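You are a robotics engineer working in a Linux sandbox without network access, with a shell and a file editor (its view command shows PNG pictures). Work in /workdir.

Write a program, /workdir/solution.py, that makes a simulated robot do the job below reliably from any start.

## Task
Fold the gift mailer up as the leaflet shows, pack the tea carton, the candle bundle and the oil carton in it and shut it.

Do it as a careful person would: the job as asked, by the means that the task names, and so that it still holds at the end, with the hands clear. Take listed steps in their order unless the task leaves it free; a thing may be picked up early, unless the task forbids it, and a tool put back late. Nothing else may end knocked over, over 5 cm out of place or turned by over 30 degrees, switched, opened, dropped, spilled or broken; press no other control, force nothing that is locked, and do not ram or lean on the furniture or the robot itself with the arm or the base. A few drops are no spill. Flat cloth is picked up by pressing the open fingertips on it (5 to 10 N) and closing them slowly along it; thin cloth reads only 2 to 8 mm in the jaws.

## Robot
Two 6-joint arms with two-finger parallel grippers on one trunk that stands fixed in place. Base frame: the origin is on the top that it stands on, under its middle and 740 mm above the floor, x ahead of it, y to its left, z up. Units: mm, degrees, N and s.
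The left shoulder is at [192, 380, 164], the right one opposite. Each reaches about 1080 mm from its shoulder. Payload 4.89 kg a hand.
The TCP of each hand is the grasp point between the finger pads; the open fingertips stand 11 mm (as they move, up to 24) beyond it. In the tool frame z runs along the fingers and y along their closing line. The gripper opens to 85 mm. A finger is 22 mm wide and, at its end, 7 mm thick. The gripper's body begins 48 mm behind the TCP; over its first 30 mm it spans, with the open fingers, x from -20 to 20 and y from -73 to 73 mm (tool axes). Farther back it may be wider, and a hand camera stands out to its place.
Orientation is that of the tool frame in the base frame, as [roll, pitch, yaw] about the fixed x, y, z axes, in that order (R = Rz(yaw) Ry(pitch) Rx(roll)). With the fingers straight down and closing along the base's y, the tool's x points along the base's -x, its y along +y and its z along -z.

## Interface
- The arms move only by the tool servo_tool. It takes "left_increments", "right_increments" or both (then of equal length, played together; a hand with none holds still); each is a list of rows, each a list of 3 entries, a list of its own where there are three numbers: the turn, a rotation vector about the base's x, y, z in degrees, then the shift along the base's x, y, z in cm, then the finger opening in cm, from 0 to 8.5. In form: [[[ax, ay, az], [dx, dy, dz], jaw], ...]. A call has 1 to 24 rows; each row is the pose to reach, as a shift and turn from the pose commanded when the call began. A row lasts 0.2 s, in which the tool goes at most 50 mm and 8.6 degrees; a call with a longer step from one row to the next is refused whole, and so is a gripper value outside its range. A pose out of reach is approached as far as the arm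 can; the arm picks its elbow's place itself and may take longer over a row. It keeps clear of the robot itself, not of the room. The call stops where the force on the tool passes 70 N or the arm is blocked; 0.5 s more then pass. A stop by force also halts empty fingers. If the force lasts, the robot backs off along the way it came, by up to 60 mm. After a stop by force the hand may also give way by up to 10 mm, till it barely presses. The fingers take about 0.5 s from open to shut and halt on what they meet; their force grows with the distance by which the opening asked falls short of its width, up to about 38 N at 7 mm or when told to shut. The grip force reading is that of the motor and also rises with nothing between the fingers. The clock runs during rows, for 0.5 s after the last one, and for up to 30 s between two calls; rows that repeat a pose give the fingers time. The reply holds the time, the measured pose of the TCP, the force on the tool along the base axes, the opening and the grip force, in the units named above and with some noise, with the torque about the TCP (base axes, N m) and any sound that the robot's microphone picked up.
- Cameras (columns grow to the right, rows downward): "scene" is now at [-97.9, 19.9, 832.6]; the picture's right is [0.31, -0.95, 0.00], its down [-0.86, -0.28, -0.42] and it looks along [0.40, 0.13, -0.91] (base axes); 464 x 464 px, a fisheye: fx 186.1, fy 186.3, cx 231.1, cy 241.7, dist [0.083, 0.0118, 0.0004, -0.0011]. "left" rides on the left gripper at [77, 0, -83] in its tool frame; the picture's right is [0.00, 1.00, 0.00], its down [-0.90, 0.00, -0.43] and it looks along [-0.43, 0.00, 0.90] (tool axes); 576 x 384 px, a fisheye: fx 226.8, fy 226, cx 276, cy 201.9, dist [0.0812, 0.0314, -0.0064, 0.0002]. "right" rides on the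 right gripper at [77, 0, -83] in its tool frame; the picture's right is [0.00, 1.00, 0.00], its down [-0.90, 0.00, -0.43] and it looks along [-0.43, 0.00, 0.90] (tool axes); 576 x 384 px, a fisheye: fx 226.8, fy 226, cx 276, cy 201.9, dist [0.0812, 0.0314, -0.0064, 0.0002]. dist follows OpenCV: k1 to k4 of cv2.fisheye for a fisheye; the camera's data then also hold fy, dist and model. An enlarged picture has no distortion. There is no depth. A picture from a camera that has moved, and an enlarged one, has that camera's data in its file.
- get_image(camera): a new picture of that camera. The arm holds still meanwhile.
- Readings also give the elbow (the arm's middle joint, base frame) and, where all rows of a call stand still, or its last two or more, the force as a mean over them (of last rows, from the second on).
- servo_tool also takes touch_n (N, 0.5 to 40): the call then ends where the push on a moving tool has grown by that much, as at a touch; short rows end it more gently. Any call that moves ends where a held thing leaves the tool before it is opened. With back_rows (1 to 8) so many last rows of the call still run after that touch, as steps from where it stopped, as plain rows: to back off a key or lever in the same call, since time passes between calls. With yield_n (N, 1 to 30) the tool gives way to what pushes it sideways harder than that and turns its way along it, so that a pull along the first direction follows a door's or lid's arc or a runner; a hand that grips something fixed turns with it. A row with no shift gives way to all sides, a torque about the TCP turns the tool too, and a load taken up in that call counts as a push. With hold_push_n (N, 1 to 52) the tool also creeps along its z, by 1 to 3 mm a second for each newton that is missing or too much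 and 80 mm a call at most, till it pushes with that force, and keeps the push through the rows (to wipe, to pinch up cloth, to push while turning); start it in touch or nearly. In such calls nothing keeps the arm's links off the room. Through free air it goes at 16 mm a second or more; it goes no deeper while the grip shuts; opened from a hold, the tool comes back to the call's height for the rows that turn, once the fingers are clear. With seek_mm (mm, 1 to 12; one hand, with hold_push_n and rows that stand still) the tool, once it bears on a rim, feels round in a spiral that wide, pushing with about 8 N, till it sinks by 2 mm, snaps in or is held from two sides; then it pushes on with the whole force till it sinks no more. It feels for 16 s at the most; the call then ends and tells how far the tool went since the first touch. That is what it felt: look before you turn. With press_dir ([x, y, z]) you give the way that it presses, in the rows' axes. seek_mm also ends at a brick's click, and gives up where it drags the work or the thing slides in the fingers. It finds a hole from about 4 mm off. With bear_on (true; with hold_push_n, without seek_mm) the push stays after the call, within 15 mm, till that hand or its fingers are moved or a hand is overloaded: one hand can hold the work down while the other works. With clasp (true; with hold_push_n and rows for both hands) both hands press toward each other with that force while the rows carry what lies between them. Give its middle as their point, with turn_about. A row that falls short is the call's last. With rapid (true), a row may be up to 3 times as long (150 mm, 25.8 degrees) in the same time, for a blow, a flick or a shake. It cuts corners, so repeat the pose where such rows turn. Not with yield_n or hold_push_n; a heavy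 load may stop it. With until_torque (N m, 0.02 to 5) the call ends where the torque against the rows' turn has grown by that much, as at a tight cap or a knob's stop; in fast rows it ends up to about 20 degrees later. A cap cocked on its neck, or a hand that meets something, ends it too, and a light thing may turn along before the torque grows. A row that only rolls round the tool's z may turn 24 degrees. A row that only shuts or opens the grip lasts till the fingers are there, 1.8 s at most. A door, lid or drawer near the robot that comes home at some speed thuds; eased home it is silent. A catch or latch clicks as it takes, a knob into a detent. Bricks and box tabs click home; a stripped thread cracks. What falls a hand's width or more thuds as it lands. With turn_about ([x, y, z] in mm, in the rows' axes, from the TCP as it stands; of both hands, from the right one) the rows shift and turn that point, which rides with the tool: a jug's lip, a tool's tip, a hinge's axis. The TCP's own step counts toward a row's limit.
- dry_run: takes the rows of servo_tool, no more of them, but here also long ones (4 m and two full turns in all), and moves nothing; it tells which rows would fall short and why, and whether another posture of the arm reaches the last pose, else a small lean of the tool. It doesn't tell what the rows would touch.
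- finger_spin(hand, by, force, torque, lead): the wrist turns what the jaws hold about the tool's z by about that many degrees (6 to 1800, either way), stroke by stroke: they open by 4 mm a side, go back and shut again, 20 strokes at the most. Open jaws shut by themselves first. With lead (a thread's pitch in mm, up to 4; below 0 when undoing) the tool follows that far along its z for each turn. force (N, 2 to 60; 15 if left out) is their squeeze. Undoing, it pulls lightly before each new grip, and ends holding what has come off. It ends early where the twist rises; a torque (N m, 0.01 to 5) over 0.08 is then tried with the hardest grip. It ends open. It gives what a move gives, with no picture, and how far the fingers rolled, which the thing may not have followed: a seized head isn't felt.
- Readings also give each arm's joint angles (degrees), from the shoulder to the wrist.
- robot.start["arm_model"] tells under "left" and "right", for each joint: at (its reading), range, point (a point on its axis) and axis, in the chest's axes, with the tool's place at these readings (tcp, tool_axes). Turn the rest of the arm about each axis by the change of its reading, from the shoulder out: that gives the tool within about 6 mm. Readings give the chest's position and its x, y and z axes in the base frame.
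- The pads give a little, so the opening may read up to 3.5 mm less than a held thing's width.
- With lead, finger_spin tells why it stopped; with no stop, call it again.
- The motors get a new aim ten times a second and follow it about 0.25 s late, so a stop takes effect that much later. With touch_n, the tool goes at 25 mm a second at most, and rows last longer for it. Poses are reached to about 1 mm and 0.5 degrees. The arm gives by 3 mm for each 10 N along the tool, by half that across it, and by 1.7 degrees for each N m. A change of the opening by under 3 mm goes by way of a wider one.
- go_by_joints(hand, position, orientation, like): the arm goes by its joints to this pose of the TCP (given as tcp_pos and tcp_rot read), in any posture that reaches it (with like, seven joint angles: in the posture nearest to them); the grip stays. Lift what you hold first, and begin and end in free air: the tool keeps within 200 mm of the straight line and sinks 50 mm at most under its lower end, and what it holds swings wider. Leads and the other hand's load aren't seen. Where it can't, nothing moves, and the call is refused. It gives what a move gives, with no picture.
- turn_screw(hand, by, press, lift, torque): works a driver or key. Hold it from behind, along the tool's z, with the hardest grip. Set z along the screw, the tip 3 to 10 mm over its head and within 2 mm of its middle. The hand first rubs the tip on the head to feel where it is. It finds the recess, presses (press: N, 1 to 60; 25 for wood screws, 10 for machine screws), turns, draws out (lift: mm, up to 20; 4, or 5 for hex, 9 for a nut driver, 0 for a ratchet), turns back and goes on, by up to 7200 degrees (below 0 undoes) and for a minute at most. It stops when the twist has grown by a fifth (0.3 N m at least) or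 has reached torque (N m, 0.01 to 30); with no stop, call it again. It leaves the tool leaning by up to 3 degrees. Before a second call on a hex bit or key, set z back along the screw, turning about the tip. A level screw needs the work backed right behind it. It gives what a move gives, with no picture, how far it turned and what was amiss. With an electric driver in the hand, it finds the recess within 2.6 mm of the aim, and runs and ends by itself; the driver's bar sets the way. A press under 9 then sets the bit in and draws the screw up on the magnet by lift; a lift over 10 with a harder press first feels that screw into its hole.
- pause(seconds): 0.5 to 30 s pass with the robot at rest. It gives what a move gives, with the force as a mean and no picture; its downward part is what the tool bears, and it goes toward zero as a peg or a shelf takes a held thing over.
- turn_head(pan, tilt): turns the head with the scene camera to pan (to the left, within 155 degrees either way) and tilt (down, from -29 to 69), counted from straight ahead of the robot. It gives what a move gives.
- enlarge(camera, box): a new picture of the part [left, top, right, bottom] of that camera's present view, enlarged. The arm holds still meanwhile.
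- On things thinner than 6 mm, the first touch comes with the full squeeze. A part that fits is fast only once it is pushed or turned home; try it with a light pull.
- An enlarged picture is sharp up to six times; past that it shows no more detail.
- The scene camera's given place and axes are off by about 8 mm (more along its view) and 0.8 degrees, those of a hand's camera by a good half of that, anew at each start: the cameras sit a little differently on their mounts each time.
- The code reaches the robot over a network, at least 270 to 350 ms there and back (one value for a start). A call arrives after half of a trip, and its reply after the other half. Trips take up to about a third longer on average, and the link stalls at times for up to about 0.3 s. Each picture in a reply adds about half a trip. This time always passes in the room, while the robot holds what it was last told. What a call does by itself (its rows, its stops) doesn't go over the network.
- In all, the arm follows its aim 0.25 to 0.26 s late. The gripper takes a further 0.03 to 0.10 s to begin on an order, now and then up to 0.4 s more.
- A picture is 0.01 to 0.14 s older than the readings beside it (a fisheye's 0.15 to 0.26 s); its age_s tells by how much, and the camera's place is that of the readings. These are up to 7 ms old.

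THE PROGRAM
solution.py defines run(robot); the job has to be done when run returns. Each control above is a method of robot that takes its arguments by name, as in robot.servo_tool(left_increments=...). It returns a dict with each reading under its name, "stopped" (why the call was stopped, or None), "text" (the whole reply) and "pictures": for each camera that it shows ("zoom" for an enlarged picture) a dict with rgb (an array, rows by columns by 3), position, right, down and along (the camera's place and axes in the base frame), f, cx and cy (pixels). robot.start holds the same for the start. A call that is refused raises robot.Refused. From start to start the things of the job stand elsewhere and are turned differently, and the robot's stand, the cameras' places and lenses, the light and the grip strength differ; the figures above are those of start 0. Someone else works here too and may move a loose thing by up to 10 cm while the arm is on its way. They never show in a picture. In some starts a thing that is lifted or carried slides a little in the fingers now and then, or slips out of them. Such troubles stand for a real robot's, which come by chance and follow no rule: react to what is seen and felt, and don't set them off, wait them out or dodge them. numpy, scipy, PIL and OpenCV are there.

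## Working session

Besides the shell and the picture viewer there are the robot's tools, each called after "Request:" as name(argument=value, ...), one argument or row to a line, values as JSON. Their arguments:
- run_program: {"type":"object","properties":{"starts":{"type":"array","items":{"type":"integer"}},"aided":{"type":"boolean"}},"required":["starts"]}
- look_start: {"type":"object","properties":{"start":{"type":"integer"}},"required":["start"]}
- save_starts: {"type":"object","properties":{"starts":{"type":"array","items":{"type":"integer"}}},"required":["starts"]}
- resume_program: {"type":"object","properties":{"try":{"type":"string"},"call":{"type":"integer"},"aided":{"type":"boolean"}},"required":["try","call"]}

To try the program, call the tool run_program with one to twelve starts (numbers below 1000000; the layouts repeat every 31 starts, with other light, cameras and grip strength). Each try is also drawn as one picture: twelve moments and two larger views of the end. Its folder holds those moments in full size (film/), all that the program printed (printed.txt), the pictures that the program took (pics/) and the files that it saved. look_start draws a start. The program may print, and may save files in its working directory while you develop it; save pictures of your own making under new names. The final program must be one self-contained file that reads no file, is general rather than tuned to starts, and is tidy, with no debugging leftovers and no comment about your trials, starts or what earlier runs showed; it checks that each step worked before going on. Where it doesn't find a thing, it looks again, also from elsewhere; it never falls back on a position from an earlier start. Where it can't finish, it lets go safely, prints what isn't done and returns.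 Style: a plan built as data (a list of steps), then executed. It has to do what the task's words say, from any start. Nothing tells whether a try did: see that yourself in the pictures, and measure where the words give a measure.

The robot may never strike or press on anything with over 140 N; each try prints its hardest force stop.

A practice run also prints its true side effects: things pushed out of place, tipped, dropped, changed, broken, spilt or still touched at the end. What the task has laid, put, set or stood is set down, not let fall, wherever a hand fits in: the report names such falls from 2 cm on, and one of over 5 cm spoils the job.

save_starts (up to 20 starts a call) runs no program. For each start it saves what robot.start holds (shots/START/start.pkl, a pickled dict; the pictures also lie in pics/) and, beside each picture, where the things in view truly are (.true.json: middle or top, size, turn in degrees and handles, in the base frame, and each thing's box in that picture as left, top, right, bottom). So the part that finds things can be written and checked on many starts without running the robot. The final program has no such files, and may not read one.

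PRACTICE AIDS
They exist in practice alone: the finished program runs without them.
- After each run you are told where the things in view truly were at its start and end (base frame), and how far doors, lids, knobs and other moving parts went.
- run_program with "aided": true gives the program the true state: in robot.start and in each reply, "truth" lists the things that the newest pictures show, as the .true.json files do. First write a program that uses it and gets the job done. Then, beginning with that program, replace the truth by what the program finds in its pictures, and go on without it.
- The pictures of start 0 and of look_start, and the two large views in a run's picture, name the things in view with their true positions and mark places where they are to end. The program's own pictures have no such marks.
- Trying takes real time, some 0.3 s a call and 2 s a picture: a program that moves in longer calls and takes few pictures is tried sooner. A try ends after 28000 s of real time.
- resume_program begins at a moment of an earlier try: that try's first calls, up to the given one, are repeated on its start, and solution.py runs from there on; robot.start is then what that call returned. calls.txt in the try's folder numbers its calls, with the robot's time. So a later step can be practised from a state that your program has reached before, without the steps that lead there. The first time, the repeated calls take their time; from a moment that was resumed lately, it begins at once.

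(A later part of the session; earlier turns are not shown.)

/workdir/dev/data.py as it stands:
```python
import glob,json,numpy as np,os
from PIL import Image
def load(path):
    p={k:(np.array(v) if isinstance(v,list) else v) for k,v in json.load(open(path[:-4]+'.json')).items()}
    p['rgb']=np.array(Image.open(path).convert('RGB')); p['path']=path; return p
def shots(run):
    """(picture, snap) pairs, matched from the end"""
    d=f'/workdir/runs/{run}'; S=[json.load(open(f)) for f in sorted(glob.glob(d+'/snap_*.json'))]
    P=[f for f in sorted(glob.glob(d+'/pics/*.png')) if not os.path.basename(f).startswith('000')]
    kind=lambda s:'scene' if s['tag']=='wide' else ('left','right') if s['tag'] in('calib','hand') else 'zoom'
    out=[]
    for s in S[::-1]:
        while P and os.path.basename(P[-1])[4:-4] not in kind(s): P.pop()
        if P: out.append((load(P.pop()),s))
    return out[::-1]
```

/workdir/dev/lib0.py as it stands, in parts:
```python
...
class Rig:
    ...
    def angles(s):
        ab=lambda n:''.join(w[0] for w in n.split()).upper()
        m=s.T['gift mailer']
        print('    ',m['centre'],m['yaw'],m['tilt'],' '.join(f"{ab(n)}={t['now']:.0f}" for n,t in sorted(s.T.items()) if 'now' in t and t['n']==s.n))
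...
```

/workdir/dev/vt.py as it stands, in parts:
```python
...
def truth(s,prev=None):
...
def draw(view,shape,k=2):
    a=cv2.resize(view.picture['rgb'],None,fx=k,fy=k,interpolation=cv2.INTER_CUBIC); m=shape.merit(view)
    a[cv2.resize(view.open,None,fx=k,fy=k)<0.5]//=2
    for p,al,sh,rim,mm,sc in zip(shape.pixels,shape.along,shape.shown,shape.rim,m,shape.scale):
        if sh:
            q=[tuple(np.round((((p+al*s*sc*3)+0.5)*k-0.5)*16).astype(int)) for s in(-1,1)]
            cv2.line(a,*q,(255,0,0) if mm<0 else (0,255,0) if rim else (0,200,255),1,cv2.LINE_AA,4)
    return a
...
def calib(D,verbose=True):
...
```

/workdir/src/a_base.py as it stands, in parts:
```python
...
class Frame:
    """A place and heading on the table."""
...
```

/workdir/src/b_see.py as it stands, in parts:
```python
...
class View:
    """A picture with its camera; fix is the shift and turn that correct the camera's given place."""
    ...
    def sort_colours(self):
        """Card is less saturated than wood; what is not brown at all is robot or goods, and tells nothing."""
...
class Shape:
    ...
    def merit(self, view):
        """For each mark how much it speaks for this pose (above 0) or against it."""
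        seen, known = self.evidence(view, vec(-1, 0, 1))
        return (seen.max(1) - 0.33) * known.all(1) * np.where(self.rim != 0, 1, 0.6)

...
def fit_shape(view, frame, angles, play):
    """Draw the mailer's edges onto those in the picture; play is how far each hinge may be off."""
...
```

```bash
cd /workdir; cat dev/startops.py dev/lidops.py dev/e4.py dev/pack.py dev/e8.py; cat mk.sh mm.sh
```

```text
SIDE={L:1,R:-1}
def base(h): return vec(60,420*SIDE[h],0)
def other(h): return R if h==L else L
def wrap(a): return (a+180)%360-180
def heading(d): return math.degrees(math.atan2(d[1],d[0]))
def park_key(h): return (vec(350,790*SIDE[h],300),aim(180),0)
def swing(g,h,p,Ra,gap=0,z=300):
    """keys that lead round the arm's own base at a safe height"""
    p0,R0,g0=g.here(h); p=np.asarray(p); n=max(1,int(np.linalg.norm((p-p0)[:2])/100+1)); keys=[]
    t0,c0=split(h,p0,R0); t1,c1=split(h,p,Ra)
    w0,w1=[((q-M[:,2]*266)-base(h))[:2] for q,M in ((p0,R0),(p,Ra))]
    if p0[2]<110: keys.append((vec(p0[0],p0[1],110),R0,g0))
    for i in range(n+1):
        f=i/n; Ri=Rot.from_rotvec(t0+(t1-t0)*f,degrees=True).as_matrix()@aim(c0+(c1-c0)*f)
        w=hdg(heading(w0)*(1-f)+heading(w1)*f)*max(350,np.linalg.norm(w0+(w1-w0)*f))
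        keys.append(((base(h)+w+Ri[:,2]*266)*(1,1,0)+Z*max(z,p0[2]+(p[2]-p0[2])*f),Ri,gap if i else g0))
    return keys+[(p,Ra,gap)]
def park(g,*hands,z=300):
    todo={h:g.line(h,swing(g,h,*park_key(h),z=z)) for h in hands if np.linalg.norm(g.here(h)[0]-park_key(h)[0])>30}
    if todo: g.play(todo)
def between(B,G,f): return Frame(B.c+(G.c-B.c)*f,B.yaw+wrap(G.yaw-B.yaw)*f)
def settle(g,h,z):
    """bring the fingertips to the height z by the reading"""
    g.by(h,Z*(z-g.tip(h)[2]),2)
def crease(g,h,B,E,o,V,Lf,top=48,F=9,via=()):
    """friction lift of the flat flap's edge E (box frame), o = outward heading, Lf = radius of the edge's path"""
    O=hdg(o); P=vec(E[0],E[1],drop(V))+O*15; out=B.d(*O)
    g.go(h,*via,B.key(P+Z*110,V),B.key(P+Z*22,V),B.key(P+Z*5,V,0,12),B.key(P+Z*2.0,V,0,4))
    g.press(h,3,n=6); g.log('table',B)
    d=(B.inv(g.tip(h))-P)@O+8+F/2.6
    for i in range(5):
        g.press(h,3,n=max(2,int(d/2)),move=-out*d); g.log('edge',B)
        f=g.force(h)@out
        if f>F-2.5: break
        d=min(4,(F-f)/2.2)
    c0=B.inv(g.here(h)[0])
    C=lambda t:c0+Z*Lf*sin(t)-O*Lf*(1-cos(t))
    g.go(h,*[B.key(C(t),V,0) for t in np.linspace(0,top,int(top/2.4)+1)[1:]],hold_push_n=F,press_dir=B.d(*(-O*cos(top/2)-Z*sin(top/2))).tolist()); g.log('lifted',B)
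    leave_edge(g,h,B,o)
def leave_edge(g,h,B,o):
    p,V,_=g.here(h); out=B.d(*hdg(o)); g.go(h,(p+out*20+Z*8,V,0,8),((p+out*55)*(1,1,0)+Z*45,V,0)); g.log('let go',B)

# poses are rows (x, y, yaw); points of the blank are complex numbers u + iv
def world(S,q): return (S[...,0]+1j*S[...,1])[...,None]+np.exp(1j*np.radians(S[...,2]))[...,None]*np.asarray(q)
def room(h,w,near=255,far=760):
    """mm to spare with the wrist over the points w"""
    b=60+420j*SIDE[h]; d=abs(w-b); f=np.clip(((0-b)*np.conj(w-b)).real/d**2,0,1)
    return np.minimum.reduce([d-near,far-d,abs(w-150+400j*SIDE[h])-200,abs(w)-155,abs(b+(w-b)*f)-75,w.real+70,425-w.real]).min(-1)
def front_room(S,avoid):
    strip=world(S,[u+v for u in (-152,-76,0,76,152) for v in (-128j,-61j,0)])
    return np.minimum.reduce([room(R,world(S,[-30-140j,-30-61j]),300,770),abs(world(S,[150+50j,70-61j])-60-420j).min(-1)-265,390-world(S,[-30-128j])[...,0].real,
        abs(world(S,[-107-135j,-107-61j])).min(-1)-110,abs(strip).min(-1)-75,abs(strip-60-420j).min(-1)-105,S[...,0]-130,370-S[...,0],S[...,1]+40,(45-abs(wrap(S[...,2]-10)))*3,clear(world(S,[-150j]),avoid)-50])
def clear(w,avoid):
    m=np.full(w.shape[:-1],500.)
    for x0,x1,y0,y1 in avoid:
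        dx=np.maximum(x0-w.real,w.real-x1); dy=np.maximum(y0-w.imag,w.imag-y1)
        m=np.minimum(m,np.where((dx>0)&(dy>0),np.hypot(dx,dy),np.maximum(dx,dy)).min(-1))
    return m
HALF=[152-127j,242-56j,242+56j,147+200j,82+311j]
CORNERS=np.array(HALF+[-np.conj(q) for q in HALF]+[-128j,311j])
EDGES=[(30-128j,90),(70-128j,90),(110-127j,90),(205-56j,90),(205+56j,270),(152-92j,180),(238+0j,180),(152+92j,180),(137+171j,147),(146+200j,180),(82+288j,180),(117+229j,245),(20+311j,270),(60+311j,270)]
EDGES+=[(-np.conj(q),180-a) for q,a in EDGES]
CENTRE,SPREAD=61j,155
def pushed(S,q,a,s):
    """poses after the edge point q has been pushed s mm along the heading a"""
    n=np.exp(1j*np.radians(a)); k=(np.conj(q-CENTRE)*n).imag/SPREAD**2; pole=CENTRE+1j*n/k
    turn=np.sign(k)*np.asarray(s)/abs(q-pole); c=world(S,pole*(1-np.exp(1j*turn)))
    return np.stack([c.real,c.imag,S[...,2:]+np.degrees(turn)],-1)
def plan_push(B,avoid):
    S=np.array([[B.c[0],B.c[1],B.yaw]]); first=np.zeros((1,3),int); steps=np.arange(0,321,32.)
    cost=np.zeros(1); least=min(10,clear(world(S,CORNERS),avoid)[0]-5); best=(1e9,)
    for depth in range(5):
        new=[]
        for k,(q,a) in enumerate(EDGES):
            P=pushed(S,q,a,steps); n=np.exp(1j*np.radians(P[...,2:]+a)); w=world(P,[q])-10*n
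            free=np.minimum.reduce([(clear(world(P,CORNERS),avoid)-least)*2,clear(w,avoid)-50,P[...,0]+20,370-world(P,[CENTRE])[...,0].real])
            m=np.array([np.minimum.accumulate(np.minimum(room(h,w,np.where((n*np.conj(w-60-420j*SIDE[h])).real>0,150,275)),free),1) for h in HANDS])
            i,j=np.nonzero(m.max(0)>0); i,j=i[j>0],j[j>0]
            new.append((P[i,j],first[i] if depth else np.c_[np.full(len(j),k),j,m.argmax(0)[i,j]],cost[i]+40+steps[j]/20+np.maximum(0,30-m.max(0)[i,j])*(1.5 if depth else 0.7)))
        S,first,cost=[np.concatenate(x) for x in zip(*new)]
        if not len(S): break
        short=np.maximum(0,30-front_room(S,avoid)); total=cost+1.5*short+np.maximum(0,short-25)*10; n=total.argmin()
        if total[n]<best[0]: best=(total[n],*first[n],depth+1,S[n].round())
        if best[0]<cost.min()+40: break
        o=np.argsort(cost+np.hypot(S[:,0]-250,S[:,1]-220)*0.3+short*0.5); o=o[np.sort(np.unique(np.round(S[o]/(25,25,12)),axis=0,return_index=True)[1])][:1200]
        S,first,cost=S[o],first[o],cost[o]
    if len(best)==1: raise Abort('no push')
    print('plan',round(best[0]),*best[4:])
    return HANDS[best[3]],*EDGES[best[1]],steps[best[2]]
def push(g,B,h,q,a,s):
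    P=[Frame(x[:2],x[2]) for x in pushed(np.array([B.c[0],B.c[1],B.yaw]),q,a,np.linspace(0,s,int(s/20)+1))]
    E=vec(q.real,q.imag,0); n=hdg(a); print('push',h,q,a,s,'to',P[-1].c.round(),round(P[-1].yaw))
    def ease(cam):
        c=[split(h,F(E),F.R@aim(cam))[1]-split(h,F(E),aim(heading(F(E)-base(h))+180+15*SIDE[h]))[1] for F in P]
        return min(45,180-np.abs(c).max())*4+min(60,min(np.linalg.norm(F(E+hdg(cam)*80)) for F in P)-120)
    cam=max((a,a+180),key=ease)
    def K(F,back,z,st=45):
        d=F(E)-base(h); Ra=aim(cam,np.clip((280-np.linalg.norm(d))/4,0,32),heading(d)-F.yaw)
        p=edge(E-n*back,n,Ra); p[2]=z+drop(Ra)
        return F.key(p,Ra,0,st)
    park(g,other(h))
    g.go(h,*swing(g,h,*K(B,16,110)[:2],0,130),K(B,16,22),K(B,16,6,12))
    if np.linalg.norm(g.tip(h)-K(B,16,6)[0])>5: raise Abort('no way')
    g.go(h,K(B,14,1.3,3)); g.log('low',B)
    for part in np.array_split(np.array(P),int(s/70)+1):
        if g.tip(h)[2]-drop(g.R[h])>2.5 and g.force(h)[2]>1.5: break
        why=g.go(h,*[K(F,0,1.3,5) for F in part],touch_n=6); g.log('pushed',part[-1])
        if why: break
    p,Ra,_=g.here(h); g.go(h,(p-B.d(*n)*4+Z*8,Ra,0,6),(p+Z*110,Ra,0))
    return h
def raise_front(g,B):
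    p=vec(45,25,0); u=-30; to=15; lean=27
    def V(out): return aim(180,out,-90)
    hold(g,L,B,p,45,lean,to,via=swing(g,L,B(p+Z*130),B.R@aim(45,lean,to),z=200))
    g.go(R,*swing(g,R,B(u,-170,130),B.R@V(0),z=200)); snap(g,'held')
    crease(g,R,B,(u,-128),-90,V(0),67)
    Q=lambda d,z,st=12:at(B,-90,180,u,d,z,40,st)
    g.go(R,Q(142,32,30),Q(135,10),Q(123,11,6),Q(117,22,6)); g.log('under',B)
    H=vec(u,-61.5,1.5); K=lambda t,st=12:on_panel(B,H,-90,180,t,np.interp(t,[35,110],[54,48]),np.interp(t,[70,90,110,130,150],[40,35,25,15,10]),st)
    g.go(R,K(35),K(70),K(90)); g.log('up',B)
    overfold(g,R,B,K,Y,150)
    g.by(R,B.d(-10,-25,110),3); g.log('off',B)
    let_go(g,L)
def project(p,P):
    d=np.asarray(P,float)-p['position']; x,y,z=d@p['right'],d@p['down'],d@p['along']
    if p.get('model')=='fisheye':
        r=np.hypot(x,y)+1e-9; t=np.arctan2(r,z); k=p['dist']; s=t*(1+k[0]*t**2+k[1]*t**4+k[2]*t**6+k[3]*t**8)/r
    else: s=1/np.maximum(z,1e-3)
    return np.stack([p['cx']+p['f']*x*s,p['cy']+p.get('fy',p['f'])*y*s],-1)
def record(g,tag):
    json.dump(dict(tag=tag,truth=[t for t in g.T.values() if t['n']==g.n],read={k:g.r[k] for k in g.r if 'tcp' in k or 'joint' in k}),open(f'snap_{g.n-1:03d}.json','w'),default=lambda a:np.asarray(a).tolist())
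def snap(g,tag,pts=None):
    if g.wide is None: g.pic('scene')
    B=g.box()
    if g.wide is not None:
        uv=project(g.wide,[B(q.real,q.imag,z) for q in (CORNERS if pts is None else pts) for z in (0,70)]); c=(uv.min(0)+uv.max(0))/2; r=(uv.max(0)-uv.min(0)).max()/2+8
        g.zoom('scene',[round(float(x)) for x in (*(c-r),*(c+r))]); record(g,tag)
    return g.box()
def overfold(g,h,B,K,inward,target,dwell=5):
    g.go(h,*[K(a) for a in (100,115,130)],*[K(a,2.5) for a in (140,150,target+3)])
    want=K(target)[0]; n=B.d(*(inward*sin(target)+Z*cos(target)))
    for i in range(4):
        short=(want-g.tip(h))@n; g.log(f'over short {short:.1f}',B)
        if short<1 or np.linalg.norm(g.force(h))>35: break
        g.by(h,n*min(5,short*1.3),4)
    pause(g,dwell); g.log('dwell',B)
    g.go(h,*[K(a) for a in (140,120,100,90)])
def carry(g,h,B,*way,u=-70,cam=180,wall=88):
    """pinch the front wall, slide the mailer from B by the frames way"""
    V=aim(cam); K=lambda F,z,gap,st=45:F.key((u,-62,z),V,gap,st)
    g.go(h,*swing(g,h,*K(B,130,45)[:2],45,200),K(B,90,45),K(B,36,45,25),K(B,36,12),K(B,36,0),K(B,36,0),K(B,36,0)); g.log('pinched',B)
    keys=[]
    for G in way:
        n=int(abs(wrap(G.yaw-B.yaw))/15)+1; keys+=[K(between(B,G,i/n),36,0,22) for i in range(1,n+1)]; B=G
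    g.keep=True; g.go(h,*keys,turn=5); g.keep=False; g.log('carried',B)
    g.go(h,K(B,36,12),K(B,36,45),K(B,40,45),K(B,160,45)); g.log('released',B)
def raise_back(g,B):
    g.go(L,*swing(g,L,B(35,300,200),B.R@aim(180),z=200))
    hold(g,R,B,(-20,-28),-90,0,-90,then=(-20,-37,16,-90),via=swing(g,R,B(-20,-28,160),B.R@aim(-90),z=200))
    k=np.clip((380-B.c[0])/90,0,1); o=90; cam=180; u=35*k
    snap(g,'held back'); crease(g,L,B,(u,311),o,aim(cam),62,top=66)
    def Q(d,z,a,skew,st=20):
        Ra=aim(cam-skew*k,a,o-skew*k); return B.key(edge(vec(u,d,z),-Y+Z*0.5,Ra),Ra,0,st)
    P=lambda t,r,a=42,st=25:Q(61.5+r*cos(t),1.5+r*sin(t),a,25*np.clip((100-t)/60,0,1),st)
    g.go(L,Q(325,40,40,25),Q(319,11,40,25,15),Q(305,12,40,25,6),P(7,238,42,8),P(13,231,42,12)); g.log('under',B)
    g.go(L,*[P(t,228+t*0.08) for t in range(20,101,10)]); g.log('arc',B)
    g.go(L,*[P(t,237,42,40) for t in (90,75,60,45)],P(38,280,45,40),Q(280,20,50,25,40),*[Q(d,z,50,sk,st) for d,z,sk,st in ((170,20,25,40),(135,26,25,15),(110,38,20,15),(85,50,10,15),(63,54,0,15))]); g.log('in',B)
    overfold(g,L,B,lambda t,st=12:on_panel(B,vec(u,61.5,1.5),o,cam,t,53,48,st),-Y,161)
    g.go(L,Q(120,35,50,15),Q(200,35,50,25,30),Q(290,120,30,25,45),B.key((u,300,300),aim(180))); g.log('off',B)
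    let_go(g,R)
SK=15
def ray(a): return vec(0,cos(a),sin(a))
HINGE=vec(0,65,69.4)
def along(h,a):
    """tool whose wrist lies along ray(a), closing across it, camera outward"""
    return aim(0 if h==R else 180,90-a,90)
def tuck_key(B,h,lid,tuck,r,gap,st=25,flip=False):
    Ra=rot(ray(lid+tuck+90),SK*(1 if h==L else -1))@along(h,lid+tuck)
    return B.key(HINGE+ray(lid)*119.5+ray(lid+tuck)*28-Ra[:,2]*(r-28),Ra,gap,st)
def pinch_tuck(g,h,B,lid,r=28):
    K=lambda *a:tuck_key(B,h,lid,0,*a)
    g.go(h,K(110,70,45),K(r,70),K(r,10),K(r,0),K(r,0),K(r,0)); g.log('tuck pinched',B)
def wing(g,h,B,su,lid,top=152,dwell=5):
    S,N,U=ray(lid),ray(lid+90),X*su; o=90-90*su
    Ra=aim(-90+20*su,40,o+20*su)
    def K(t,r=45,off=0,st=14):
        d=U*cos(t)+N*sin(t); n=-U*sin(t)+N*cos(t)
        return B.key(edge(HINGE+S*66+U*87+d*r-n*(1.5+off),n,Ra),Ra,0,st)
    g.go(h,B.key((220*su,60,170),Ra,0),K(0,110,25,30),K(0,42,22),*[K(t) for t in (0,20,40,60,80)]); g.log('wing80',B)
    g.go(h,*[K(t) for t in (100,120,135)],K(top,45,0,5)); g.log('wing',B)
    pause(g,dwell); g.log('dwell',B)
    g.go(h,*[K(t) for t in (135,115,95,75)],B.key((220*su,30,170),Ra,0)); g.log('off',B)
def hold_wall(g,h,B,su,F=15):
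    o=90-90*su; Rh=aim(o,20,o); p=edge(vec(93*su,-10,71),-X*su,Rh); p[2]=71+drop(Rh)-3
    g.go(h,B.key(p+(60*su,0,70),Rh),B.key(p+Z*20,Rh),B.key(p+Z*4,Rh,0,10))
    g.press(h,F,bear=True,n=5); g.log('hold wall',B)
def fold_tuck(g,h,B,lid,r=28,top=125,dwell=5):
    K=lambda l,t,rr=r,gap=0:tuck_key(B,h,l,t,rr,gap)
    g.go(h,*[K(lid+(30-lid)*t/top,t) for t in np.linspace(0,top,9)[1:]]); g.log('tuck',B)
    pause(g,dwell); g.log('dwell',B)
    g.go(h,*[K(30+(75-30)*f,top+(70-top)*f) for f in np.linspace(0,1,7)[1:]]); g.log('lid up',B)
    g.go(h,K(75,70,r,50),K(75,70,r,70),K(75,70,85,70)); g.log('released',B)
def cap(B,h,lid,tuck,back=0,st=12,a=36):
    C=HINGE+ray(lid)*119.5
    p1=C-ray(lid)*a-ray(lid+90)*1.5; p2=C+ray(lid+tuck)*a-ray(lid+tuck+90)*1.5
    w=lid+tuck/2-90
    return B.key((p1+p2)/2+ray(w)*back,along(h,w),np.linalg.norm(p1-p2),st)
def shut(g,h,B):
    def rear(lid,w,gap,s=83.5,st=12):
        p1=HINGE+ray(lid)*s-ray(lid+90)*1.5
        return B.key(p1+ray(w+90)*(gap/2+3.5*(w>lid-45)*0)+ray(w-90)*0,along(h,w),gap,st)
    g.go(h,B.key((30,20,290),along(h,100),0),B.key((0,150,260),along(h,75),0),rear(46,60,0,140,30),rear(48,60,0,98,30)); g.log('behind lid',B)
    g.go(h,*[rear(l,58,0,95) for l in (60,75,90,105,115)]); g.log('lid115',B)
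    g.go(h,rear(122,58,0,88),rear(128,62,0)); g.log('lid128',B)
    g.go(h,rear(134,68,68)); g.log('lid134',B)
    g.go(h,*[cap(B,h,138,t) for t in (80,95,105,114)]); g.log('tucked',B)
    g.go(h,*[cap(B,h,l,112) for l in (145,150,155,160)]); g.log('lid160',B)
    g.go(h,rear(160,120,65),rear(160,100,65),rear(162,78,65),rear(170,78,65),rear(177,78,65)); g.log('lid177',B)
    g.press(h,12,n=6); g.log('pressed',B)
    g.by(h,Z*60,4); g.log('up',B)
def run(robot):
    g=Rig(robot)
    try: job(g)
    except Abort as e: print('ABORT',e)
def avoids(c):
    if c[1]>0: return [(-900,-125,-900,900),(-20,420,c[1]+270,900)]
    return [(400,800,-310,135) if c[0]<45 else (425,800,-440,-5) if c[0]<80 else (457,800,-420,15),(220,450,-750,-400)]
def need(g,name,lo,hi):
    if g.wide is not None and not lo<=g.T[name]['now']<=hi: raise Abort(name)
def job(g):
    park(g,L,R,z=380)
    g.note(g.robot.turn_head(pan=0,tilt=65)); g.wide=g.pic('scene'); record(g,'wide')
    if g.wide is not None:
        for y in (-400,0,400):
            uv=project(g.wide,[(x,y+d,0) for x in (-100,550) for d in (-330,330)]); c=(uv.min(0)+uv.max(0))/2; r=(uv.max(0)-uv.min(0)).max()/2
            g.zoom('scene',[round(float(x)) for x in (*(c-r),*(c+r))]); record(g,'survey')
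    B=snap(g,'start'); flip=B.c[1]<0
    avoid=avoids(B.c)
    for i in range(7):
        S=np.array([B.c[0],B.c[1],B.yaw]); m=front_room(S,avoid); print(S.round(),int(m))
        if m>0: break
        h=push(g,B,*plan_push(B,avoid)); park(g,h); B=snap(g,'pushed')
    for h in ((R,) if flip else (L,)):
        c=B(0,60,0)
        for cam in (90,180,-90):
            p=vec(max(c[0],290),min(c[1],150) if h==L else min(c[1],100),170); g.go(h,*swing(g,h,p,aim(cam),0,200)); pause(g,0.5); g.pic(h); record(g,'calib')
        park(g,h)
    raise_front(g,B)
    park(g,R); B=snap(g,'front up'); need(g,'front wall',75,100)
    u=70
    if flip: carry(g,L,B,Frame((max(B.c[0],200),max(B.c[1],260)),B.yaw/2),Frame((385,320),0),u=u)
    else: carry(g,L,B,Frame((290,min(B.c[1],150)),B.yaw/2),Frame((290,-15),0),u=u)
    B=snap(g,'at S1')
    raise_back(g,B)
    park(g,R if flip else L); B=snap(g,'back up'); need(g,'back wall',75,100)
    if flip: carry(g,L,B,Frame((370,300),-30),Frame((330,230),-70),Frame((262,150),-90),Frame((258 if avoid[0][0]<410 else 295,0),-90),u=70)
    else: carry(g,R,B,Frame((315,0),-90),u=0)
    park(g,L,R)
    sides(g); lid(g)
NEAR=[u+v for u in (-240,240) for v in (-70j,70j)]+[200j]
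def steady(g,h,B,u=30,lean=18):
    su=-SIDE[h]; o=90-90*su
    hold(g,h,B,(u*su,0),o,lean,o,via=swing(g,h,B(u*su,0,170),B.R@aim(o,lean,o),z=220))
def aside(g,h,B):
    su=-SIDE[h]; g.go(h,*swing(g,h,B(230*su,0,190),B.R@aim(-90+45*su,10,90-90*su),z=190))
def sides(g):
    B=snap(g,'at S3',NEAR)
    for h in (R,L):
        su=-SIDE[h]; steady(g,other(h),B); aside(g,h,B); B=snap(g,'held',NEAR)
        ear(g,h,B,su,1); ear(g,h,B,su,-1); aside(g,h,B); B=snap(g,'ears',NEAR)
        if h==R: let_go(g,L); aside(g,L,B)
    side_up(g,L,B,-1,True); side_roll(g,L,B,-1); aside(g,L,B); B=snap(g,'left locked',NEAR)
    let_go(g,R); aside(g,R,B); steady(g,L,B,45,8); B=snap(g,'held',NEAR)
    side_up(g,R,B,1); side_roll(g,R,B,1); let_go(g,L); aside(g,R,B); aside(g,L,B); B=snap(g,'both locked',NEAR); g.log('end',B)
def lid(g):
    B=g.box(); lid=58
    for a,b,su in ((L,R,1),(R,L,-1)):
        g.go(a,B.key((-120*su,150,290),along(a,lid),70))
        pinch_tuck(g,a,B,lid)
        wing(g,b,B,su,lid); snap(g,'wing',NEAR)
        if a==L:
            g.go(a,tuck_key(B,a,lid,0,28,60),tuck_key(B,a,lid,0,110,60),B.key((-220*su,120,280),along(a,lid),0)); g.log('released',B)
    hold_wall(g,L,B,-1)
    fold_tuck(g,R,B,lid); snap(g,'tuck',NEAR)
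    shut(g,R,B)
    let_go(g,L); aside(g,R,B); aside(g,L,B)
    snap(g,'shut',NEAR); g.log('end',B)
def run(robot):
    g=Rig(robot)
    try: job(g)
    except Abort as e: print('ABORT',e)
    print(('.'*150+'\n')*0)
GOODS={'tea carton':((104,52,19),(-20,29.5),90,-90,19,9),'candle bundle':((110,40,21),(-20,-29),90,90,13,8),'oil carton':((78,27,24),(62,2),0,180,19,10)}
def comfort(h,p,cam): return 180-abs(wrap(cam-heading(p-base(h))-180-15*SIDE[h]))
def pack(g,h,B,name,I):
    (ln,w,ht),c,_,to,tilt,under=GOODS[name]
    cams=(to+90,to-90); camp=max(cams,key=lambda a:comfort(h,B(*c,0),a+B.yaw)) if name!='oil carton' else -90
    cam=max((I.yaw,I.yaw+180),key=lambda a:comfort(h,I.c,a))
    V=aim(cam); p=I.c+Z*(8+under)
    g.go(h,*swing(g,h,p+Z*110,V,w+24,160),(p+Z*30,V,w+24),(p,V,w+24,15),(p,V,w+6),(p,V,w-10),(p,V,w-10),(p,V,w-10)); g.log('gripped')
    Rp=aim(camp,tilt,to); y=Rp[:,1]*np.sign(Rp[:,1]@hdg(to)); z=Rp[:,2]
    q=vec(*c,3)+hdg(to)*w/2-y*w/2-z*under; d=tiplen(w-10)-tiplen(w); q=q+z*d
    g.keep=True
    g.go(h,(p+Z*25,V,w-10,12),*swing(g,h,B(q-z*110),B.R@Rp,w-10,120),B.key(q-z*70,Rp,w-10,25),B.key(q-z*12,Rp,w-10,15)); g.log('over',B); show(g,B)
    g.go(h,B.key(q+z*3,Rp,w-10,3),touch_n=3); g.keep=False; g.log('down',B); show(g,B)
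    p,Ra,_=g.here(h); p=g.tip(h)
    g.go(h,*[(p,Ra,w+7)]*4); g.log('opened',B); show(g,B)
    g.go(h,(p-Ra[:,2]*30,Ra,w+7,10),(p-Ra[:,2]*130,Ra,w+7)); g.log('left',B); show(g,B)
def show(g,B):
    g.pic('scene')
    print('    ',' | '.join(f"{n[:3]} {np.round(B.inv(vec(*t['centre']))).tolist()} y{wrap(t['yaw']-B.yaw):.0f} t{t['tilt']}" for n,t in g.T.items() if n in GOODS and np.linalg.norm(B.inv(vec(*t['centre'])))<200))
def job(g):
    park(g,L,R,z=380)
    g.note(g.robot.turn_head(pan=0,tilt=65)); g.wide=g.pic('scene'); record(g,'wide'); snap(g,'start')
    for x,y,z,lean in ((380,170,50,50),(230,120,50,45),(300,150,170,55),(380,330,60,-40)):
        K={h:(vec(x,y*SIDE[h],z),aim(0 if lean>0 else 0,abs(lean),90*SIDE[h]) if lean>0 else aim(180,40,0),0) for h in HANDS}
        g.play({h:g.line(h,swing(g,h,*K[h],z=150)) for h in HANDS}); pause(g,0.5)
        for h in HANDS if g.wide is not None else ():
            c=project(g.wide,g.tip(h)); g.zoom('scene',[round(float(v)) for v in (*(c-30),*(c+30))]); record(g,'finger '+h)
    for gap in (0,70):
        g.go(L,*swing(g,L,vec(300,650,200),aim(-90),gap,200)); pause(g,0.5); g.pic(L); record(g,'hand')
    g.go(L,(vec(300,650,90),aim(-90),70)); pause(g,0.5); g.pic(L); record(g,'hand')
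#!/bin/bash
cat "$@" > /workdir/solution.py; python3 -m py_compile /workdir/solution.py
#!/bin/bash
for s in "$@"; do echo "== $s $(Q=${Q:-12} python3 mock.py $s 2>&1 | grep -v '^\[[0-9]*\] \|STOP touch\|edge off\|^{\|^plan' | sed 's/ to \[.*//; s/push //; s/\.0$//' | cut -c1-110 | head -${N:-12} | tr -s ' ' | tr '\n' ' ')"; done
```

View /tmp/s.png

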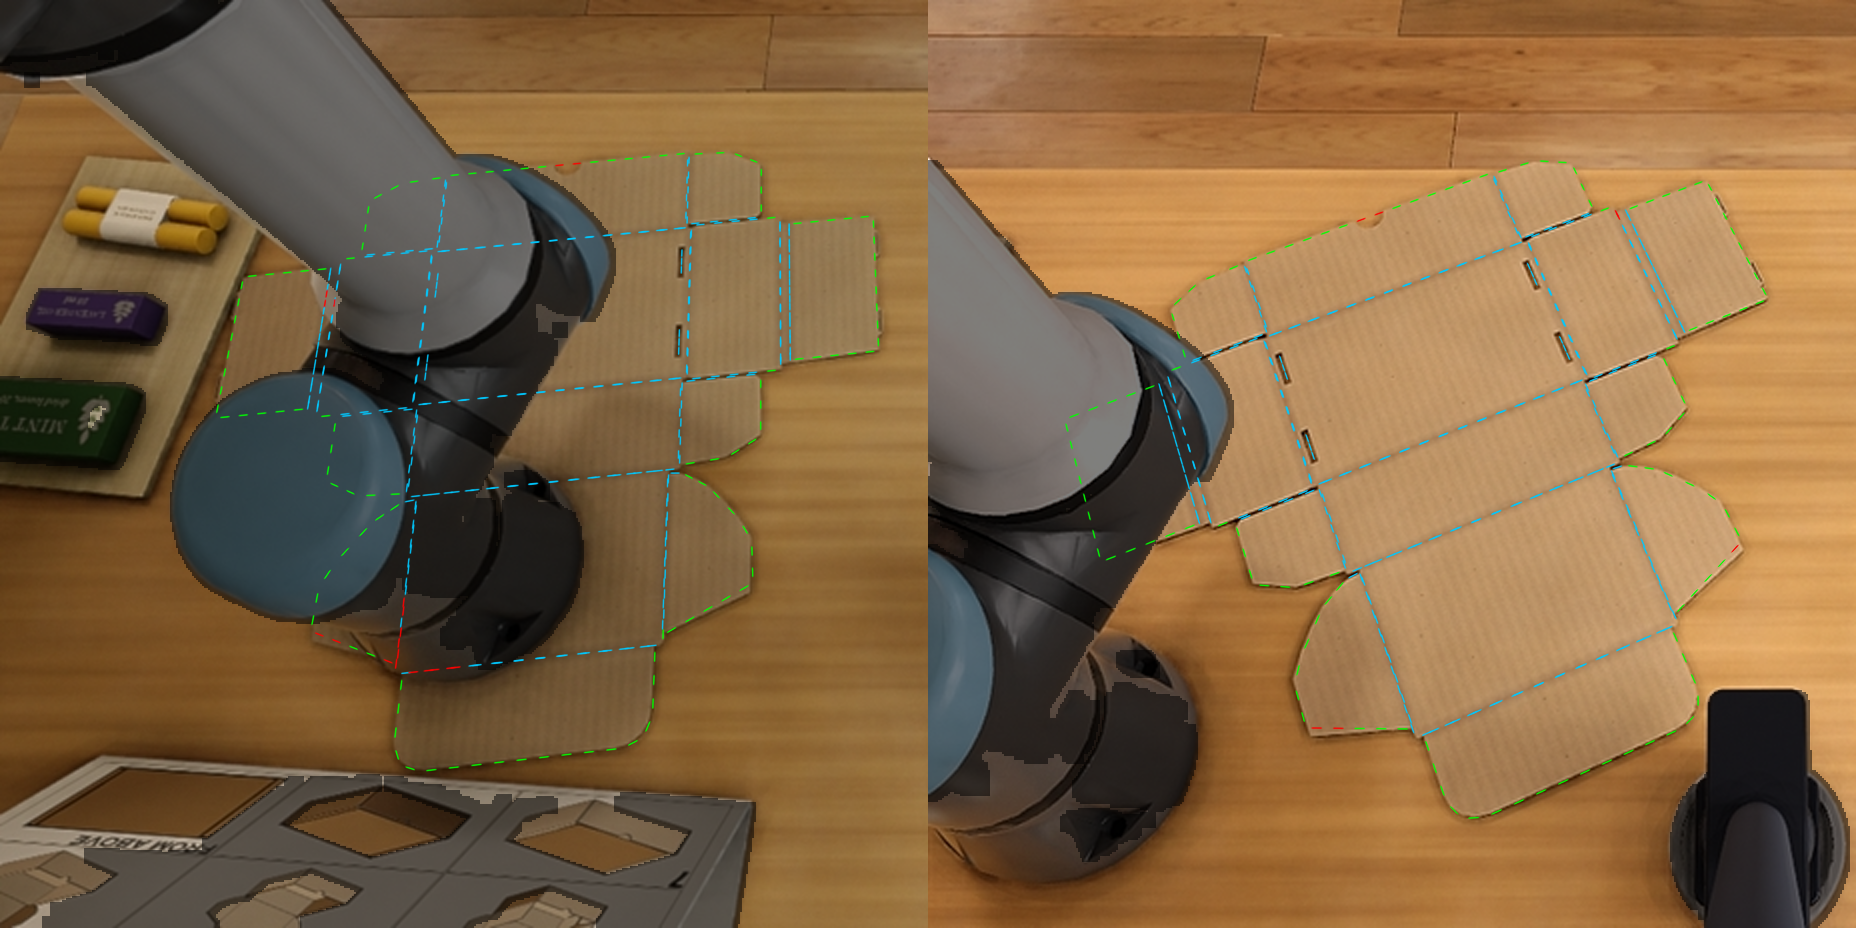

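```bash
cd /workdir; cat mock.py; cat > /tmp/t2.py <<'E'
import sys,time; sys.path.insert(0,'/workdir/dev')
from vt import *
rng=np.random.default_rng(0)
fix=calib(shots('066_start5'))
ims=[]
for r in ('060_start5','061_start5','062_start5','063_start5','064_start5'):
    A=None
    for p,s in shots(r):
        if s['tag'] in('wide','survey','calib','hand'): continue
        F,A=truth(s,A); v=View(p,fix).sort_colours()
        A0={n:a+rng.normal()*3*(abs(a)>3) for n,a in A.items()}
        sh=fit_shape(v,Frame(*(F.row+rng.normal(size=3)*(3,3,1))),A0,{n:6 if abs(a)>3 else 1 for n,a in A.items()})
        print(r,s['tag'],(sh.frame.row-F.row).round(1),round(sh.merit(v).sum()),{n:(round(A[n]),round(sh.angles[n]-A[n])) for n in A if abs(sh.angles[n]-A[n])>3})
        ims.append(cv2.resize(draw(v,sh),(620,620),interpolation=cv2.INTER_AREA))
print(len(ims))
ims+=[ims[0]*0]*12
for k in range(0,len(ims)-12,6): Image.fromarray(np.vstack([np.hstack(ims[k:k+3]),np.hstack(ims[k+3:k+6])])).save(f'/tmp/s{k//6}.png')
E
python3 /tmp/t2.py
```

```text
import sys; sys.path.insert(0,'/workdir/dev'); sys.path.insert(0,'/workdir')
from kin import *
import solution
x,y,yaw=[float(a) for a in sys.argv[1:4]] if len(sys.argv)>3 else (300,-43,110)
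q={'left':[-73.1,-9,109.5,100.6,90,-73.1],'right':[39.4,19.9,68.7,88.6,90,39.5]}
if 'park' in sys.argv:
    for h,s in (('left',1),('right',-1)):
        q[h]=Arm(h).ik(np.array([330,260*s,220.]),solution.aim(180),[0,0,130,130,90,0])[0]
if len(sys.argv)==2:
    import json; n=int(sys.argv[1]); st=pickle.load(open(f'/workdir/shots/{n}/start.pkl','rb'))
    q={h:np.array(st[h+'_joint angles'])[[0,1,3,4,5,6]] for h in q}
    t=[t for c in ('scene','left','right') for t in json.load(open(f'/workdir/shots/{n}/pics/000_{c}.true.json'))['things'] if t['name']=='gift mailer'][0]
    x,y,yaw=*t['centre'][:2],t['yaw']; Mock.flip=y<0
if 'flip' in sys.argv: Mock.flip=True
m=Mock(q,[dict(name='gift mailer',centre=[x,y,2],yaw=yaw,tilt=0)])

def wrap_op(name,after):
    f=getattr(solution,name,None)
    if not f: return
    def w(*a,**k):
        r=f(*a,**k); F=after(*a,**k); m.truth=[dict(m.truth[0],centre=[F.c[0],F.c[1],2],yaw=(F.yaw+180)%360-180)]; return r
    setattr(solution,name,w)
def ap(g,B,h,q,a,s):
    x=solution.pushed(np.array([B.c[0],B.c[1],B.yaw]),q,a,[s])[0]; return solution.Frame(x[:2],x[2])
wrap_op('push',ap); wrap_op('carry',lambda g,h,B,*way,**k:way[-1])
solution.run(m); print({h:np.round(m.q[h]).tolist() for h in m.q})
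fix [-1.49  0.55 -7.5  -0.48 -0.1   0.15] res [0.1 0.4 0.3 0.2 0.3 0.4 0.4 0.3]
060_start5 start [-0.3 -0.8 -0.1] 77 {}
060_start5 pushed [-0.3 -0.4 -0.3] 79 {}
060_start5 pushed [ 0.  -0.9 -0.1] 90 {}
060_start5 pushed [-0.4 -0.8 -0.2] 92 {}
060_start5 pushed [-0.2 -1.1 -0.3] 92 {}
060_start5 pushed [-0.1 -1.  -0.3] 98 {}
060_start5 held [-0.4 -0.9 -0.1] 80 {}
060_start5 front up [-0.7 -0.9 -0.2] 100 {'front': (85, 13), 'left front ear': (-10, 6)}
060_start5 at S1 [-1.1  0.3  0. ] 113 {'left front ear': (-10, -4)}
060_start5 held back [-1.   0.3 -0.1] 111 {'front': (78, -4), 'left front ear': (-10, 3)}
060_start5 back up [-0.1  0.2  0.1] 111 {'right front ear': (-10, 3)}
060_start5 at S3 [0.2 0.2 0.4] 118 {'front': (77, 9), 'back': (89, -7), 'left back ear': (-42, -4), 'right front ear': (-10, 5)}
060_start5 held [0.5 0.  0.1] 87 {'left back ear': (-42, 5), 'right front ear': (-10, -4)}
060_start5 ears [ 0.1  0.  -0. ] 85 {'left back ear': (-41, 3)}
060_start5 held [-0.   0.1  0. ] 95 {'front': (80, -11), 'left front ear': (-10, 5), 'left back ear': (-41, -4)}
060_start5 ears [-0.   0.1  0.1] 95 {'front': (79, -9), 'left back ear': (-41, -4)}
060_start5 left locked [ 0.  -0.2 -0.1] 74 {'lid': (-34, 4), 'left front ear': (91, 3), 'left inner': (64, -5)}
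060_start5 held [-0.4 -0.2  0.1] 79 {'left inner': (64, 4)}
060_start5 both locked [ 0.3 -0.6  0.3] 96 {'left back ear': (-42, -4), 'left top': (36, -3), 'left inner': (64, 6), 'right front ear': (90, -8), 'right back ear': (73, 5)}
060_start5 wing [2.9 1.  0.1] 91 {'left back ear': (-42, -4), 'left top': (36, 4), 'right back ear': (73, 5), 'right wing': (89, 4)}
060_start5 wing [1.5 1.3 0.3] 97 {'left back ear': (-42, -5), 'right back ear': (73, 4), 'right wing': (89, 11)}
060_start5 tuck [-0.  -0.2  0. ] 62 {'left front ear': (81, 11), 'left back ear': (-42, -6), 'left top': (53, 5), 'right wing': (89, 7), 'right top': (86, -11), 'right inner': (93, -5)}
060_start5 shut [ 0.7  1.5 -0.8] 61 {'lid': (5, -3), 'tuck': (73, 5), 'left wing': (87, 6), 'right front ear': (90, 5), 'right back ear': (73, -4), 'right outer': (90, 6), 'right top': (86, 3)}
061_start5 at S3 [-0.8 -0.1  0.3] 30 {}
061_start5 held [0.7 0.2 0.1] 83 {'lid': (-32, 4), 'left back ear': (-42, -6)}
061_start5 ears [ 0.1 -0.2  0.3] 84 {'lid': (-34, 3), 'right front ear': (92, -3)}
061_start5 held [-0.1 -0.3  0.1] 96 {'lid': (-34, 5), 'left back ear': (-41, -4)}
061_start5 ears [-0.1 -0.2  0. ] 98 {'lid': (-34, -3)}
062_start5 left locked [ 0.1  0.7 -0.3] 75 {'lid': (-29, 7)}
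062_start5 held [ 0.3  1.  -0.1] 86 {'lid': (-29, 5), 'left front ear': (90, 4), 'left top': (84, 4)}
062_start5 both locked [0.9 0.4 0. ] 93 {'lid': (-29, 4), 'left back ear': (90, 6), 'right front ear': (89, 4), 'right back ear': (88, -4)}
062_start5 wing [2.9 0.2 0.4] 85 {'left front ear': (90, -8), 'left back ear': (90, 6), 'right back ear': (88, -4), 'right wing': (89, 5), 'right top': (47, 6)}
062_start5 wing [3.6 0.4 0.1] 78 {'front': (86, -17), 'left front ear': (90, -7), 'right back ear': (88, 5), 'right wing': (89, 14), 'right inner': (65, 4)}
062_start5 tuck [ 0.8  0.2 -0.7] 56 {'front': (85, -17), 'left front ear': (90, -5), 'left back ear': (90, 5), 'left outer': (90, 5), 'left inner': (95, 5), 'right front ear': (89, 6), 'right back ear': (88, 4), 'right wing': (89, 5), 'right top': (47, 3)}
062_start5 shut [ 6.   3.1 -0.9] 37 {'back': (87, -8), 'left front ear': (90, -5), 'left inner': (95, -3), 'right wing': (88, -3), 'right inner': (70, 6)}
063_start5 left locked [ 0.2 -0.2 -0.3] 69 {'lid': (-28, 7), 'left inner': (99, -5)}
063_start5 held [ 0.1  0.8 -0.3] 80 {'lid': (-29, 6), 'left front ear': (90, 7), 'left inner': (99, 7)}
063_start5 both locked [ 0.7 -0.   0.1] 104 {'back': (90, -3), 'lid': (-29, 3), 'left back ear': (90, 6), 'right front ear': (91, -3), 'right top': (83, 4)}
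064_start5 packed [0.5 0.3 0.1] 45 {'lid': (-30, 4), 'left front ear': (90, -6), 'left back ear': (90, 6)}
064_start5 packed [ 0.8  1.  -0.5] 70 {'left front ear': (90, -4), 'left back ear': (90, -3), 'right top': (83, 5)}
064_start5 packed [ 0.6 -0.5  0.2] 84 {'left front ear': (90, 7), 'left back ear': (90, 4), 'right outer': (90, 9)}
064_start5 packed [ 0.8 -0.1  0.1] 114 {'left front ear': (90, 6), 'left back ear': (90, 5), 'right inner': (96, 3)}
42
```

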